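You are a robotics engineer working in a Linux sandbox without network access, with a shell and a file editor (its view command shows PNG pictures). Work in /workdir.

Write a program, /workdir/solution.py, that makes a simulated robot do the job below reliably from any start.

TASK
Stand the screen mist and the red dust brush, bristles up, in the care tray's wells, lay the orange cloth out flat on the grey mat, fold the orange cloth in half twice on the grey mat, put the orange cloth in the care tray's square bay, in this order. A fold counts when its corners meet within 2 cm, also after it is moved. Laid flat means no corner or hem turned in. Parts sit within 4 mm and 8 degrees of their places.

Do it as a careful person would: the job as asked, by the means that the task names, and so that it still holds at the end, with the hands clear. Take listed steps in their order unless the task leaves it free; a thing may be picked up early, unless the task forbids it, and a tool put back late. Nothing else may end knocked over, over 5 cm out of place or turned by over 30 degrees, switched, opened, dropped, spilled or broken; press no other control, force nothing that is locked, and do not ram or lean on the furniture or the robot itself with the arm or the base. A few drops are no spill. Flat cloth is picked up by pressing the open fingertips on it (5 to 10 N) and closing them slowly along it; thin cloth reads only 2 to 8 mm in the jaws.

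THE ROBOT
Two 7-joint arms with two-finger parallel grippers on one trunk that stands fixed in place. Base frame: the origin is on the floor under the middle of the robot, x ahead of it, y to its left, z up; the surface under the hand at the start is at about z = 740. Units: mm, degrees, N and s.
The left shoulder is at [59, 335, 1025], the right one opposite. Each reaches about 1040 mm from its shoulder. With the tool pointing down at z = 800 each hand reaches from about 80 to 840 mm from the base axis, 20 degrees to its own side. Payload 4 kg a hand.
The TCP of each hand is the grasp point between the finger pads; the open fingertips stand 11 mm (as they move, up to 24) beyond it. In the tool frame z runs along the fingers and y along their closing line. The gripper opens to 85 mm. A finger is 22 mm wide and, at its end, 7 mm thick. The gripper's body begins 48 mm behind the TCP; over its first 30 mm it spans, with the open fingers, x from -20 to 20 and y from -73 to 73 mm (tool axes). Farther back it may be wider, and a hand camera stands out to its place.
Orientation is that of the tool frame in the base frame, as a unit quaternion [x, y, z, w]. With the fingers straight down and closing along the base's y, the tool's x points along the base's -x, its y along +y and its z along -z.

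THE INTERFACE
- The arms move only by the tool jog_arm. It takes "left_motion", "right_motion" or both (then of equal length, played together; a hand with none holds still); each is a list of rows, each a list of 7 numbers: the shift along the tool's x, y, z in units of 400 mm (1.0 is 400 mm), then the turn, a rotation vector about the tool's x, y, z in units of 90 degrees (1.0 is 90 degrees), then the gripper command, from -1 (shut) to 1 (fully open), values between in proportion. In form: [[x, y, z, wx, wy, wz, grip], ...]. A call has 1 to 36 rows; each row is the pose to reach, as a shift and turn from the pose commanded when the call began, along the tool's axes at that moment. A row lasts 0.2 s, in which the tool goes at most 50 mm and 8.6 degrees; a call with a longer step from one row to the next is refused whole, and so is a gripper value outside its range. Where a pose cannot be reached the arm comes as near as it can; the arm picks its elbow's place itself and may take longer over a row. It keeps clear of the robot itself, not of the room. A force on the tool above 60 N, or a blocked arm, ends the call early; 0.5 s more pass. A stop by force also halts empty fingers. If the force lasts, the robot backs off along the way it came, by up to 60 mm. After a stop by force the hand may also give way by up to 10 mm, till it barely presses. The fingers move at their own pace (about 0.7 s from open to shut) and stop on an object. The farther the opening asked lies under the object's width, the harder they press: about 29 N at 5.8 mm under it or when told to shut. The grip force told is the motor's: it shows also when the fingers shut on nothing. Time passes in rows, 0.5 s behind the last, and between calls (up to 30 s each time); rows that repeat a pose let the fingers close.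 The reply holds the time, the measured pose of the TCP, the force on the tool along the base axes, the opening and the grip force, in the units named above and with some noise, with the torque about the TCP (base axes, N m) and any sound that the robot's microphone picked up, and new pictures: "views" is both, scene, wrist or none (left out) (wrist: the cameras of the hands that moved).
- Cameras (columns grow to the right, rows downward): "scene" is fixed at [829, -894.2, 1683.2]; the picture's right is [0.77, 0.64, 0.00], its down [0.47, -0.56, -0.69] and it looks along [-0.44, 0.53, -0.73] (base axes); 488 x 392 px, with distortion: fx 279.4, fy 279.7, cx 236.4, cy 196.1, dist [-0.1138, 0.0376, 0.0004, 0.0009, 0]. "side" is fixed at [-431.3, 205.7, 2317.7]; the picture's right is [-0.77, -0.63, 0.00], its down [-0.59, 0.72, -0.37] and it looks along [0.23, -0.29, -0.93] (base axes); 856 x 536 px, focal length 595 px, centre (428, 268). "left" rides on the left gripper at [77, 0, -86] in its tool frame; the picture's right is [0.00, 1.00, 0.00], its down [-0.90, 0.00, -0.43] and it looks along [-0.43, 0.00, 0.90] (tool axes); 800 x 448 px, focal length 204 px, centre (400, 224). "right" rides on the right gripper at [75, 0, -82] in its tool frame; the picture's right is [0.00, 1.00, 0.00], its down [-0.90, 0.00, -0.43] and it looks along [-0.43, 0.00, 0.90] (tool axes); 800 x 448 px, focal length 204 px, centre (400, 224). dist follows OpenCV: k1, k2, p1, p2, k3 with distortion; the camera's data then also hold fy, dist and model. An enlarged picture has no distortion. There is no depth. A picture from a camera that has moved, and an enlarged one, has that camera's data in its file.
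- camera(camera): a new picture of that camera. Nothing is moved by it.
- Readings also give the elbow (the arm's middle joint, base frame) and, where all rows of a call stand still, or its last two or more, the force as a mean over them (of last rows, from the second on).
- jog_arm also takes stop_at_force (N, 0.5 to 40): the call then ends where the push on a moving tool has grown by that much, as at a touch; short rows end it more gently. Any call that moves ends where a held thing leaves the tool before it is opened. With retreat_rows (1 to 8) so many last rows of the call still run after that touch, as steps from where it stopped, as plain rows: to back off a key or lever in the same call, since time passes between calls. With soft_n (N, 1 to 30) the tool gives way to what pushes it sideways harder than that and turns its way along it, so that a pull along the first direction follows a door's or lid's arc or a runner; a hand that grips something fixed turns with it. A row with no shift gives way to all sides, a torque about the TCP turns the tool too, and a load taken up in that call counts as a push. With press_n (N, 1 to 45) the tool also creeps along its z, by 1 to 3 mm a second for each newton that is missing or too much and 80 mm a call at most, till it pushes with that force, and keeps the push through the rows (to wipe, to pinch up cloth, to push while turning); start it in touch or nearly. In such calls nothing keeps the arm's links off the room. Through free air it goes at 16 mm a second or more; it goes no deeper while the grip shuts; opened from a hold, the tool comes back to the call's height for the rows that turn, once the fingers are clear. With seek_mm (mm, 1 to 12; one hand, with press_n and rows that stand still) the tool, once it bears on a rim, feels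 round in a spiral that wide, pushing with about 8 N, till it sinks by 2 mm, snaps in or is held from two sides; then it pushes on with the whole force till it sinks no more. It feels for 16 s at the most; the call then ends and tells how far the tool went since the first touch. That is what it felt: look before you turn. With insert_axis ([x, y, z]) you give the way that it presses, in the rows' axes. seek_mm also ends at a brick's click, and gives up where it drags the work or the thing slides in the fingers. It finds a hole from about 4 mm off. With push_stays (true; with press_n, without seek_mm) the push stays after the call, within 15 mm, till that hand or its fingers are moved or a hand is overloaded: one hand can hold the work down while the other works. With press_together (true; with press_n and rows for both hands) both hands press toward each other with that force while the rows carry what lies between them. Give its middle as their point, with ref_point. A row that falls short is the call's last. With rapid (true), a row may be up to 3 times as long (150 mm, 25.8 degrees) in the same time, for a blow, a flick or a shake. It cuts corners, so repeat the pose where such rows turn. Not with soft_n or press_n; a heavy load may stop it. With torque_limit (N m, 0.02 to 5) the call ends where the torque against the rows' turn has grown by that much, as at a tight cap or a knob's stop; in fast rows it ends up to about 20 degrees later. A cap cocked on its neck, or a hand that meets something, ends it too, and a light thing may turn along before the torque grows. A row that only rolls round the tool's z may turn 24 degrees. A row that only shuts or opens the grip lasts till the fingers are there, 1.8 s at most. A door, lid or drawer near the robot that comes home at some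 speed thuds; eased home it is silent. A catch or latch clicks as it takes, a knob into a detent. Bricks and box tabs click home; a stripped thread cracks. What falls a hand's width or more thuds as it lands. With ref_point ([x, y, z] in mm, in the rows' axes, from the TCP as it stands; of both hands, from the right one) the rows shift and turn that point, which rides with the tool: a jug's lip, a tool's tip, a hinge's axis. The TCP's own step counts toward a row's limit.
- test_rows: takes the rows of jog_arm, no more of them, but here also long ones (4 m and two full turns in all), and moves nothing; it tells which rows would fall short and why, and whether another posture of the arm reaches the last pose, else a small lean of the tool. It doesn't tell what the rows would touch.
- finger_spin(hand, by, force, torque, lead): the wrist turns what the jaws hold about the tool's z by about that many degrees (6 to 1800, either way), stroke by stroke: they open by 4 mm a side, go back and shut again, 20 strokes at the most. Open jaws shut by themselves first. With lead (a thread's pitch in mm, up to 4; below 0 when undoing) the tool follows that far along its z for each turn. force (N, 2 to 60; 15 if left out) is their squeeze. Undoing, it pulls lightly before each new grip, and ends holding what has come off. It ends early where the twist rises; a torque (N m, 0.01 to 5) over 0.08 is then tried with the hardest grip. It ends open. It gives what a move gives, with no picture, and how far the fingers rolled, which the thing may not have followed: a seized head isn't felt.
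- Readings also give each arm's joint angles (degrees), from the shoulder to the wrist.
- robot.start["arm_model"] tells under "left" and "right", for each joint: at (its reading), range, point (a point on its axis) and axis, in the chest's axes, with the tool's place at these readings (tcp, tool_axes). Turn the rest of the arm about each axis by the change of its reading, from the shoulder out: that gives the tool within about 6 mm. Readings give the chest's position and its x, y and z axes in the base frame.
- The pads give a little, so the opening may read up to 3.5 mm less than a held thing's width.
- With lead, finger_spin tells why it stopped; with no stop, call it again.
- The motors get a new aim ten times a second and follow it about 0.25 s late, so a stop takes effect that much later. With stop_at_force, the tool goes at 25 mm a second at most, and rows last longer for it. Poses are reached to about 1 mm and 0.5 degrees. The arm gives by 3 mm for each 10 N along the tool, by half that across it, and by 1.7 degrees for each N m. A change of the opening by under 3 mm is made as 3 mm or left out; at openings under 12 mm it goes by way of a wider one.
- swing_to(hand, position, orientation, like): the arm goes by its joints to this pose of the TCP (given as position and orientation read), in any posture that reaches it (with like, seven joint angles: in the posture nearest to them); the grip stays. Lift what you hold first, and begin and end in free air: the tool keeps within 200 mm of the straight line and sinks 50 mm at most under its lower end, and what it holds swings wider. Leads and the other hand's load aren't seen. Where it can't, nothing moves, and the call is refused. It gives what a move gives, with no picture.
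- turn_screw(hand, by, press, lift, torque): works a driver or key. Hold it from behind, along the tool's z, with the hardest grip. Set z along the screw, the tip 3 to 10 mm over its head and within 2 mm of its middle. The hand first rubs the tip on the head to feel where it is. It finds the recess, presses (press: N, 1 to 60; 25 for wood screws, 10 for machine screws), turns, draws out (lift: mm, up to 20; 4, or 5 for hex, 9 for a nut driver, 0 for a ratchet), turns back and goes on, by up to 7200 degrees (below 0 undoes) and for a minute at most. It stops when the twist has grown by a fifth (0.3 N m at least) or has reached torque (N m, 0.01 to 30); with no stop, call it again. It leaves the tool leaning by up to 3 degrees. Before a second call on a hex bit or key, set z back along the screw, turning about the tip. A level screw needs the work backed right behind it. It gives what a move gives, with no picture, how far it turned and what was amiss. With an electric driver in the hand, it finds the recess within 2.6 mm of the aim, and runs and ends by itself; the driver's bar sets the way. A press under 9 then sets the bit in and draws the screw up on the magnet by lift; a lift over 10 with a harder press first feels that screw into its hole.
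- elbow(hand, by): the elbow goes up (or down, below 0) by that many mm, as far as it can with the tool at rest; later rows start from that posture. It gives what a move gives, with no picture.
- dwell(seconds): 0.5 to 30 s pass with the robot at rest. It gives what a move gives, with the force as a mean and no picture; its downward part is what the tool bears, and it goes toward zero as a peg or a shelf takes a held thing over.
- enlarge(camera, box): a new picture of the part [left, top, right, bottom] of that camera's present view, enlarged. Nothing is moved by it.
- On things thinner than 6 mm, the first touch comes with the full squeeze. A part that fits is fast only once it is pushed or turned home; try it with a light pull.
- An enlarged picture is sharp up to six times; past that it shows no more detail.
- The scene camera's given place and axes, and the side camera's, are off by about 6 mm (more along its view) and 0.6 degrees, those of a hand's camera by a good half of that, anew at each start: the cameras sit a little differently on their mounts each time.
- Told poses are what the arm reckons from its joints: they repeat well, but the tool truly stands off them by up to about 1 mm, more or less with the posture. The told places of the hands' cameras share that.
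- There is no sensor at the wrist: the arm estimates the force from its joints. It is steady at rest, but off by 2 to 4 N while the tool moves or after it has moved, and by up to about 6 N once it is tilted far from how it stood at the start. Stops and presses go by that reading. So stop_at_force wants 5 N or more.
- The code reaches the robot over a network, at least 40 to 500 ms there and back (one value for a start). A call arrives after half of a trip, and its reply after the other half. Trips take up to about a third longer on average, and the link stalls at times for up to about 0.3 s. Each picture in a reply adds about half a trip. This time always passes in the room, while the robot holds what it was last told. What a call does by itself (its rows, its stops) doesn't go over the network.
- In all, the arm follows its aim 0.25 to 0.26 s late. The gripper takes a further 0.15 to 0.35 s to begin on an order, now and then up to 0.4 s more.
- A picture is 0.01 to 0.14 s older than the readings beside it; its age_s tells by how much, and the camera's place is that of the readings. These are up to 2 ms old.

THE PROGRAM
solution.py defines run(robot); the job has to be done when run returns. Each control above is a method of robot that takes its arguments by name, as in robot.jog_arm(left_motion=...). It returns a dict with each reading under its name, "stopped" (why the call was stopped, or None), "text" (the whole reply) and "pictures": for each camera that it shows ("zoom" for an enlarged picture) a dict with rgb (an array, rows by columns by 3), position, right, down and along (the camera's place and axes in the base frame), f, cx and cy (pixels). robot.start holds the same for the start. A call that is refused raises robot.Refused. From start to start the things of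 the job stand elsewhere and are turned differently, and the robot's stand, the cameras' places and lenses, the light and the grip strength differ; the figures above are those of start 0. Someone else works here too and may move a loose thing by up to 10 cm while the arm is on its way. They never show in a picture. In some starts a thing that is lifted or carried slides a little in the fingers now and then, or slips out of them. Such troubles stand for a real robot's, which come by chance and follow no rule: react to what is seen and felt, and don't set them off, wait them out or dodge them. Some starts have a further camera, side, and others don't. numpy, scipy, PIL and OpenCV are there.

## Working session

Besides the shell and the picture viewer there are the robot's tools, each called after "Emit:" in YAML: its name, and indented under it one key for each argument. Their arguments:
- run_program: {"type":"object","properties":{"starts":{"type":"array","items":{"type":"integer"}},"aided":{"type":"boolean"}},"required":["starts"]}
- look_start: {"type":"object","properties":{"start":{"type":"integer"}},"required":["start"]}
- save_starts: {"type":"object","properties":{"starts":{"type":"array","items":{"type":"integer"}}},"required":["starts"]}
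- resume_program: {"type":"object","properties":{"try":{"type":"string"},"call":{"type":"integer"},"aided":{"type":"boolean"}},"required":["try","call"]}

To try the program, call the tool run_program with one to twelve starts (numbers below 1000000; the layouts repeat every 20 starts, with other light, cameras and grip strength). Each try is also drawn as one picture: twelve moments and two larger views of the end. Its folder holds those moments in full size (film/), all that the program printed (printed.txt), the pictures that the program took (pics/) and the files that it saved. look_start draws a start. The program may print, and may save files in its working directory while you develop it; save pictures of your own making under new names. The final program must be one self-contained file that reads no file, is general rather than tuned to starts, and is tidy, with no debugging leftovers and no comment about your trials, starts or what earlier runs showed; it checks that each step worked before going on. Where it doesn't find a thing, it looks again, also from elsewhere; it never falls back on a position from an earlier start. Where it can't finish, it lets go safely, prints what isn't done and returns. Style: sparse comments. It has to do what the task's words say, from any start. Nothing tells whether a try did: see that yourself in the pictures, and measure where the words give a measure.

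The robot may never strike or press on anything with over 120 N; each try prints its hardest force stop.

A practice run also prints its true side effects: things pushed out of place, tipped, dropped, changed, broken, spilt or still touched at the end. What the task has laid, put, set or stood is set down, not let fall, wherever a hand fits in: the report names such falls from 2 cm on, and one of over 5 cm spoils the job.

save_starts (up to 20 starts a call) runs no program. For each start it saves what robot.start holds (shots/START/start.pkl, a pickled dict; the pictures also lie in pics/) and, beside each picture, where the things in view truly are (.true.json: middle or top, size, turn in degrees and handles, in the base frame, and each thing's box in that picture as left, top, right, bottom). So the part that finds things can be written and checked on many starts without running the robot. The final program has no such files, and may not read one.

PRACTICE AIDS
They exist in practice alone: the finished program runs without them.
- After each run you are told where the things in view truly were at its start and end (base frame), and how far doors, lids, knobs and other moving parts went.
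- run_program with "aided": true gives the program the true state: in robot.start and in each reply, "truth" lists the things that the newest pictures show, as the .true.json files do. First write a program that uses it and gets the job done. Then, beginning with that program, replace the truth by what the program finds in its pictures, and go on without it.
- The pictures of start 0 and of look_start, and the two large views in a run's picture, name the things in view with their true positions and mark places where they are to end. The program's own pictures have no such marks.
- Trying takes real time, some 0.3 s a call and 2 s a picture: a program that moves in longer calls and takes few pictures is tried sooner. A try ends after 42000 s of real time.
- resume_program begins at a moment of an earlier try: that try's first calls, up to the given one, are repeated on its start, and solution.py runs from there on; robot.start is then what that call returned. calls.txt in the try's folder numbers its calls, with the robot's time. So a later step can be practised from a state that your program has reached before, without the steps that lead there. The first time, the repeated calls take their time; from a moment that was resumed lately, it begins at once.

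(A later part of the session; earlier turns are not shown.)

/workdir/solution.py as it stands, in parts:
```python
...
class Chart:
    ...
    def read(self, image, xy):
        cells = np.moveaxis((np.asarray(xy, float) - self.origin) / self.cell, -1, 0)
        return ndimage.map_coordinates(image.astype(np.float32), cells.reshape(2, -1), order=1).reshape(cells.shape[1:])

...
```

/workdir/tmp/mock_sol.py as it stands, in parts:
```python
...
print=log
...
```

```bash
cd /workdir; ls -lt --time-style=full-iso runs | head -30; for r in $(ls runs | tail -6); do echo "== $r"; ls -l --time-style=full-iso runs/$r | head -20; done; nproc
```

```text
total 1016
drwxr-xr-x 4 agent agent 4096 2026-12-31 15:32:53.248044232 +0000 093_start421
drwxr-xr-x 4 agent agent 4096 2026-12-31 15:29:52.868052333 +0000 093_start412
drwxr-xr-x 4 agent agent 4096 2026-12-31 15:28:45.340055365 +0000 093_start400
drwxr-xr-x 4 agent agent 4096 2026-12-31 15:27:38.944058347 +0000 093_start426
drwxr-xr-x 4 agent agent 4096 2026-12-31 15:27:21.256059141 +0000 093_start418
drwxr-xr-x 4 agent agent 4096 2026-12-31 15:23:20.872069937 +0000 093_start406
drwxr-xr-x 4 agent agent 4096 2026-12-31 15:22:51.748071245 +0000 093_start401
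drwxr-xr-x 4 agent agent 4096 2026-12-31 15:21:54.796073802 +0000 093_start402
drwxr-xr-x 4 agent agent 4096 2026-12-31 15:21:17.380075483 +0000 093_start407
drwxr-xr-x 4 agent agent 4096 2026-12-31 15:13:06.912097509 +0000 093_start422
drwxr-xr-x 4 agent agent 4096 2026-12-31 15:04:13.512121463 +0000 093_start417
drwxr-xr-x 4 agent agent 4096 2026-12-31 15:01:49.800127917 +0000 093_start414
drwxr-xr-x 4 agent agent 4096 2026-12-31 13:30:37.344373679 +0000 092_start304
drwxr-xr-x 4 agent agent 4096 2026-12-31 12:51:59.916477752 +0000 092_start306
drwxr-xr-x 4 agent agent 4096 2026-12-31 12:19:19.528565791 +0000 092_start314
drwxr-xr-x 4 agent agent 4096 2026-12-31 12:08:21.952595322 +0000 092_start312
drwxr-xr-x 4 agent agent 4096 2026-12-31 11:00:18.144778721 +0000 092_start316
drwxr-xr-x 4 agent agent 4096 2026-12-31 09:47:21.636975265 +0000 092_start309
drwxr-xr-x 4 agent agent 4096 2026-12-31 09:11:36.389071606 +0000 092_start311
drwxr-xr-x 4 agent agent 4096 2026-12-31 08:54:41.801117170 +0000 092_start300
drwxr-xr-x 4 agent agent 4096 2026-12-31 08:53:46.025119675 +0000 092_start302
drwxr-xr-x 4 agent agent 4096 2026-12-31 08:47:15.545137211 +0000 092_start307
drwxr-xr-x 4 agent agent 4096 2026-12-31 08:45:02.241143197 +0000 092_start317
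drwxr-xr-x 4 agent agent 4096 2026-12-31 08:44:00.177145985 +0000 092_start318
drwxr-xr-x 4 agent agent 4096 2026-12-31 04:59:18.217751444 +0000 091_start214
drwxr-xr-x 4 agent agent 4096 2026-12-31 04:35:24.693815822 +0000 091_start204
drwxr-xr-x 4 agent agent 4096 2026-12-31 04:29:19.125832240 +0000 091_start219
drwxr-xr-x 4 agent agent 4096 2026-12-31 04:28:32.489834334 +0000 091_start213
drwxr-xr-x 4 agent agent 4096 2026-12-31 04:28:03.033835657 +0000 091_start201
== 093_start414
total 1280
-rw-r--r-- 1 agent agent    3539 1970-01-01 00:00:00.000000000 +0000 calls.txt
drwxr-xr-x 2 agent agent    4096 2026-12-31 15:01:49.768127919 +0000 film
-rw-r--r-- 1 agent agent 1206487 1970-01-01 00:00:00.000000000 +0000 film.png
drwxr-xr-x 2 agent agent    4096 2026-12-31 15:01:12.230200532 +0000 pics
-rw-r--r-- 1 agent agent      90 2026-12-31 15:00:35.836131239 +0000 printed.txt
-rw-r--r-- 1 agent agent   84324 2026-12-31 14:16:59.567873093 +0000 solution.py
== 093_start417
total 1368
-rw-r--r-- 1 agent agent    3688 1970-01-01 00:00:00.000000000 +0000 calls.txt
drwxr-xr-x 2 agent agent    4096 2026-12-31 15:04:13.484121465 +0000 film
-rw-r--r-- 1 agent agent 1296977 1970-01-01 00:00:00.000000000 +0000 film.png
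drwxr-xr-x 2 agent agent    4096 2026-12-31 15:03:45.644613493 +0000 pics
-rw-r--r-- 1 agent agent      90 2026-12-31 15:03:06.732124462 +0000 printed.txt
-rw-r--r-- 1 agent agent   84324 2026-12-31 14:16:59.294687308 +0000 solution.py
== 093_start418
total 1316
-rw-r--r-- 1 agent agent    4529 1970-01-01 00:00:00.000000000 +0000 calls.txt
drwxr-xr-x 2 agent agent    4096 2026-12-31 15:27:21.224059143 +0000 film
-rw-r--r-- 1 agent agent 1238933 1970-01-01 00:00:00.000000000 +0000 film.png
drwxr-xr-x 2 agent agent    4096 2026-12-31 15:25:26.333463289 +0000 pics
-rw-r--r-- 1 agent agent    1886 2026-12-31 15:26:36.924061132 +0000 printed.txt
-rw-r--r-- 1 agent agent   84324 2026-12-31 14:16:58.961495204 +0000 solution.py
== 093_start421
total 1296
-rw-r--r-- 1 agent agent    4587 1970-01-01 00:00:00.000000000 +0000 calls.txt
drwxr-xr-x 2 agent agent    4096 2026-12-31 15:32:53.208044234 +0000 film
-rw-r--r-- 1 agent agent 1218648 1970-01-01 00:00:00.000000000 +0000 film.png
drwxr-xr-x 2 agent agent    4096 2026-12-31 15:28:33.105192138 +0000 pics
-rw-r--r-- 1 agent agent    2015 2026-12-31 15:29:58.672052072 +0000 printed.txt
-rw-r--r-- 1 agent agent   84324 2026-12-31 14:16:58.943674149 +0000 solution.py
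== 093_start422
total 1284
-rw-r--r-- 1 agent agent    4650 1970-01-01 00:00:00.000000000 +0000 calls.txt
drwxr-xr-x 2 agent agent    4096 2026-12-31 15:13:06.884097510 +0000 film
-rw-r--r-- 1 agent agent 1208111 1970-01-01 00:00:00.000000000 +0000 film.png
drwxr-xr-x 2 agent agent    4096 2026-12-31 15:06:50.480697661 +0000 pics
-rw-r--r-- 1 agent agent    1483 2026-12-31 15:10:32.280104453 +0000 printed.txt
-rw-r--r-- 1 agent agent   84324 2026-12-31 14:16:56.140622308 +0000 solution.py
== 093_start426
total 1324
-rw-r--r-- 1 agent agent    4784 1970-01-01 00:00:00.000000000 +0000 calls.txt
drwxr-xr-x 2 agent agent    4096 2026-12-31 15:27:38.920058348 +0000 film
-rw-r--r-- 1 agent agent 1248205 1970-01-01 00:00:00.000000000 +0000 film.png
drwxr-xr-x 2 agent agent    4096 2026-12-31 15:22:36.236718276 +0000 pics
-rw-r--r-- 1 agent agent    1820 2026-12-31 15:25:07.964065127 +0000 printed.txt
-rw-r--r-- 1 agent agent   84324 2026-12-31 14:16:06.974188648 +0000 solution.py
2
```

```bash
cd /workdir; python3 - <<'E'
import os,glob,re,collections
B=collections.defaultdict(list)
for d in sorted(glob.glob('runs/*')):
    n=os.path.basename(d); b=n.split('_')[0]
    try:
        t0=os.path.getmtime(d+'/solution.py'); t1=os.path.getmtime(d)
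        last=open(d+'/calls.txt').read().strip().splitlines()
        B[b].append((n,t0,t1,last[-1][:70],len(last)))
    except Exception as e: pass
for b in sorted(B)[-22:]:
    L=B[b]; t0=min(x[1] for x in L)
    print(b,len(L),[(x[0].split('_',1)[1],int(x[2]-x[1]),x[3][:22]) for x in L[:4]])
E
```

```text
070 12 [('start80', 577, '93 181.0 s jog_arm'), ('start81', 6319, '321 617.6 s jog_arm'), ('start82', 5116, '343 626.2 s jog_arm'), ('start83', 6782, '288 616.4 s jog_arm')]
071 12 [('start102', 4551, '361 630.3 s jog_arm'), ('start103', 4551, '338 605.9 s jog_arm'), ('start104', 5233, '308 640.4 s jog_arm'), ('start105', 4589, '266 607.2 s jog_arm')]
072 1 [('start61', 2315, '158 314.9 s jog_arm')]
074 1 [('start105', 2388, '175 391.7 s enlarge')]
075 1 [('start105', 104, '164 366.4 s enlarge')]
076 1 [('start105', 336, '165 366.7 s enlarge')]
077 1 [('start105', 307, '165 373.3 s enlarge')]
078 1 [('start105', 479, '182 403.9 s enlarge')]
079 1 [('start105', 491, '174 390.5 s enlarge')]
080 1 [('start105', 371, '168 369.2 s jog_arm')]
081 1 [('start105', 427, '178 387.8 s enlarge')]
082 1 [('start105', 357, '173 380.8 s enlarge')]
083 1 [('start105', 265, '166 372.9 s enlarge')]
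084 12 [('start120', 4959, '311 632.9 s jog_arm'), ('start121', 5383, '323 627.0 s jog_arm'), ('start122', 4435, '308 574.9 s jog_arm'), ('start123', 4806, '277 631.5 s jog_arm')]
086 1 [('start127', 2798, '228 421.4 s enlarge')]
087 1 [('start127', 444, '206 379.6 s enlarge')]
088 1 [('start127', 699, '220 418.5 s enlarge')]
089 1 [('start127', 379, '215 400.2 s enlarge')]
090 1 [('start127', 251, '203 379.5 s enlarge')]
091 12 [('start200', 5222, '372 806.6 s jog_arm'), ('start201', 8158, '491 1025.0 s jog_arm'), ('start203', 3189, '233 454.8 s jog_arm'), ('start204', 8642, '457 1024.2 s jog_arm')]
092 12 [('start300', 3071, '226 420.2 s jog_arm'), ('start302', 2938, '206 436.0 s jog_arm'), ('start304', 19555, '1059 2145.2 s jog_arm'), ('start306', 17239, '1234 2225.4 s jog_arm')]
093 12 [('start400', 4357, '230 517.5 s jog_arm'), ('start401', 4004, '245 515.8 s jog_arm'), ('start402', 3947, '263 516.1 s jog_arm'), ('start406', 4035, '267 516.8 s jog_arm')]
```

```bash
cd /workdir; grep -n "#" solution.py | head -40; echo ---; grep -n "print(" solution.py; echo ---; grep -n "^import\|^from" solution.py; echo ---; sed -n 1625,1701p solution.py; echo ---; diff runs/093_start414/solution.py solution.py
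```

```text
209:# The folded cloth's way into the bay: place in the bay's frame, height, yaw and pitch.
1369:        # A side hem that is turned in stays clamped in the pinches until the cloth gets a quarter turn.
1371:        # A corner that stays turned in while it hangs has to be taken itself.
---
1099:    def footprint(self):
1120:        costs = [(min(sight.roughness(k.footprint()), 4) / 2 + k.tilt[1] / 20 + 0.8 * (i > 0), k)
1700:        print(f"Stopped: {trouble}. Not done: {'; '.join(name for name, _ in job.steps)}.")
---
1:import itertools
3:import cv2
4:import numpy as np
5:from scipy import ndimage, optimize
6:from scipy.spatial.transform import Rotation
---

    def fetch(self, bay):
        """Takes cloth that lies in the bay out of it and trails it back onto the mat."""
        places = bay.world(np.array([(0, 0), (0, -30), (-40, 0), (0, 30), (-40, -30), (25, 0), (-40, 30)]))
        for span in SPANS:
            sight = self.look_into(bay)
            covered = [p for p in places if sight and sight.covers(Frame(p, bay.angle, (5, span / 2)).corners()).all()]
            if not covered:
                return
            if self.pinch({"left": Pinch(covered[0], bay.axes[1], span, tilt=self.level_tilt("left", covered[:1], bay.angle))}):
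                lane = np.clip(600 - self.mat.middle[0], -100, -20)
                course = ((130, 300), (90, 200), (-70, 40), (-110, 14))
                self.carry({"left": [self.lifted("left", 300)] + [self.tip_pose("left", lane, v, z, 0) for v, z in course]}, step=30)
                self.let_go(["left"])
                return

    def put_away(self):
        """Tells whether the folded cloth got into the bay as it should."""
        self.see_tray()
        bay = Frame(self.tray.world(BAY, 0), self.mat.angle + wrap(self.tray.angle - self.mat.angle, 90), BAY_HALF)
        for span in (42, 54, 42):
            packet = self.folded(CLOTH / 2, CLOTH / 2, 19)
            if not packet:
                break
            try:
                if not self.stow(packet, bay, span):
                    continue
            except Slipped:
                self.let_go(["left"])
            if self.in_bay(bay):
                return True
            if self.time_left() < 300:
                raise GiveUp("the orange cloth did not come to lie neatly in the bay")
            self.fetch(bay)
        return False

    def fold_and_stow(self):
        while self.time_left() > 0:
            try:
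                if self.fold_twice() and self.put_away():
                    return
            except Slipped:
                self.recover()
        raise GiveUp("the folds did not come out even")


class Job(Folder):

    def __init__(self, robot):
        super().__init__(robot)
        self.steps = [("find the mat", self.survey),
                      ("stand the screen mist in its well", lambda: self.stand_in_well(MIST, BRUSH)),
                      ("stand the dust brush in its well", lambda: self.stand_in_well(BRUSH, MIST)),
                      ("fold the cloth and put it in the bay", self.fold_and_stow),
                      ("see that the screen mist still stands", lambda: self.keep_in_well(MIST, BRUSH)),
                      ("see that the dust brush still stands", lambda: self.keep_in_well(BRUSH, MIST))]

    def work(self):
        while self.steps:
            self.steps[0][1]()
            del self.steps[0]

    def clear_hands(self):
        """Sets down what the hands still hold and takes them up and away."""
        if self.grips:
            self.recover()
        self.rise(HANDS, 200)
        self.run({h: [(*self.rest_pose(h), 85)] for h in HANDS})


def run(robot):
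    job = Job(robot)
    try:
        job.work()
    except (GiveUp, robot.Refused) as trouble:
        print(f"Stopped: {trouble}. Not done: {'; '.join(name for name, _ in job.steps)}.")
    job.clear_hands()
---
1702,1719d1701
< 
< _call=Rig.call
< def _cap(self,name,**kw):
<     if self.now['time_s']>515: raise RuntimeError('practice cap')
<     return _call(self,name,**kw)
< Rig.call=_cap
< _li=Folder.look_into
< def _li2(self,bay):
<     s=_li(self,bay)
<     if s:
<         fr,gap=s.box(bay.angle)
<         print('BAY',int(self.now['time_s']),(2*fr.half-CLOTH/2).round(1),(fr.middle-bay.middle).round(),round(fr.angle),'out %.1f seams %.1f'%(bay.outside(s.line).max(),s.seams(fr.world(np.mgrid[13:52,13:52].reshape(2,-1).T-fr.half))))
<     return s
< Folder.look_into=_li2
< _fo=Folder.folded
< def _fo2(self,*a):
<     r=_fo(self,*a); print('FOLDED',int(self.now['time_s']),int(a[0]),bool(r)); return r
< Folder.folded=_fo2
```

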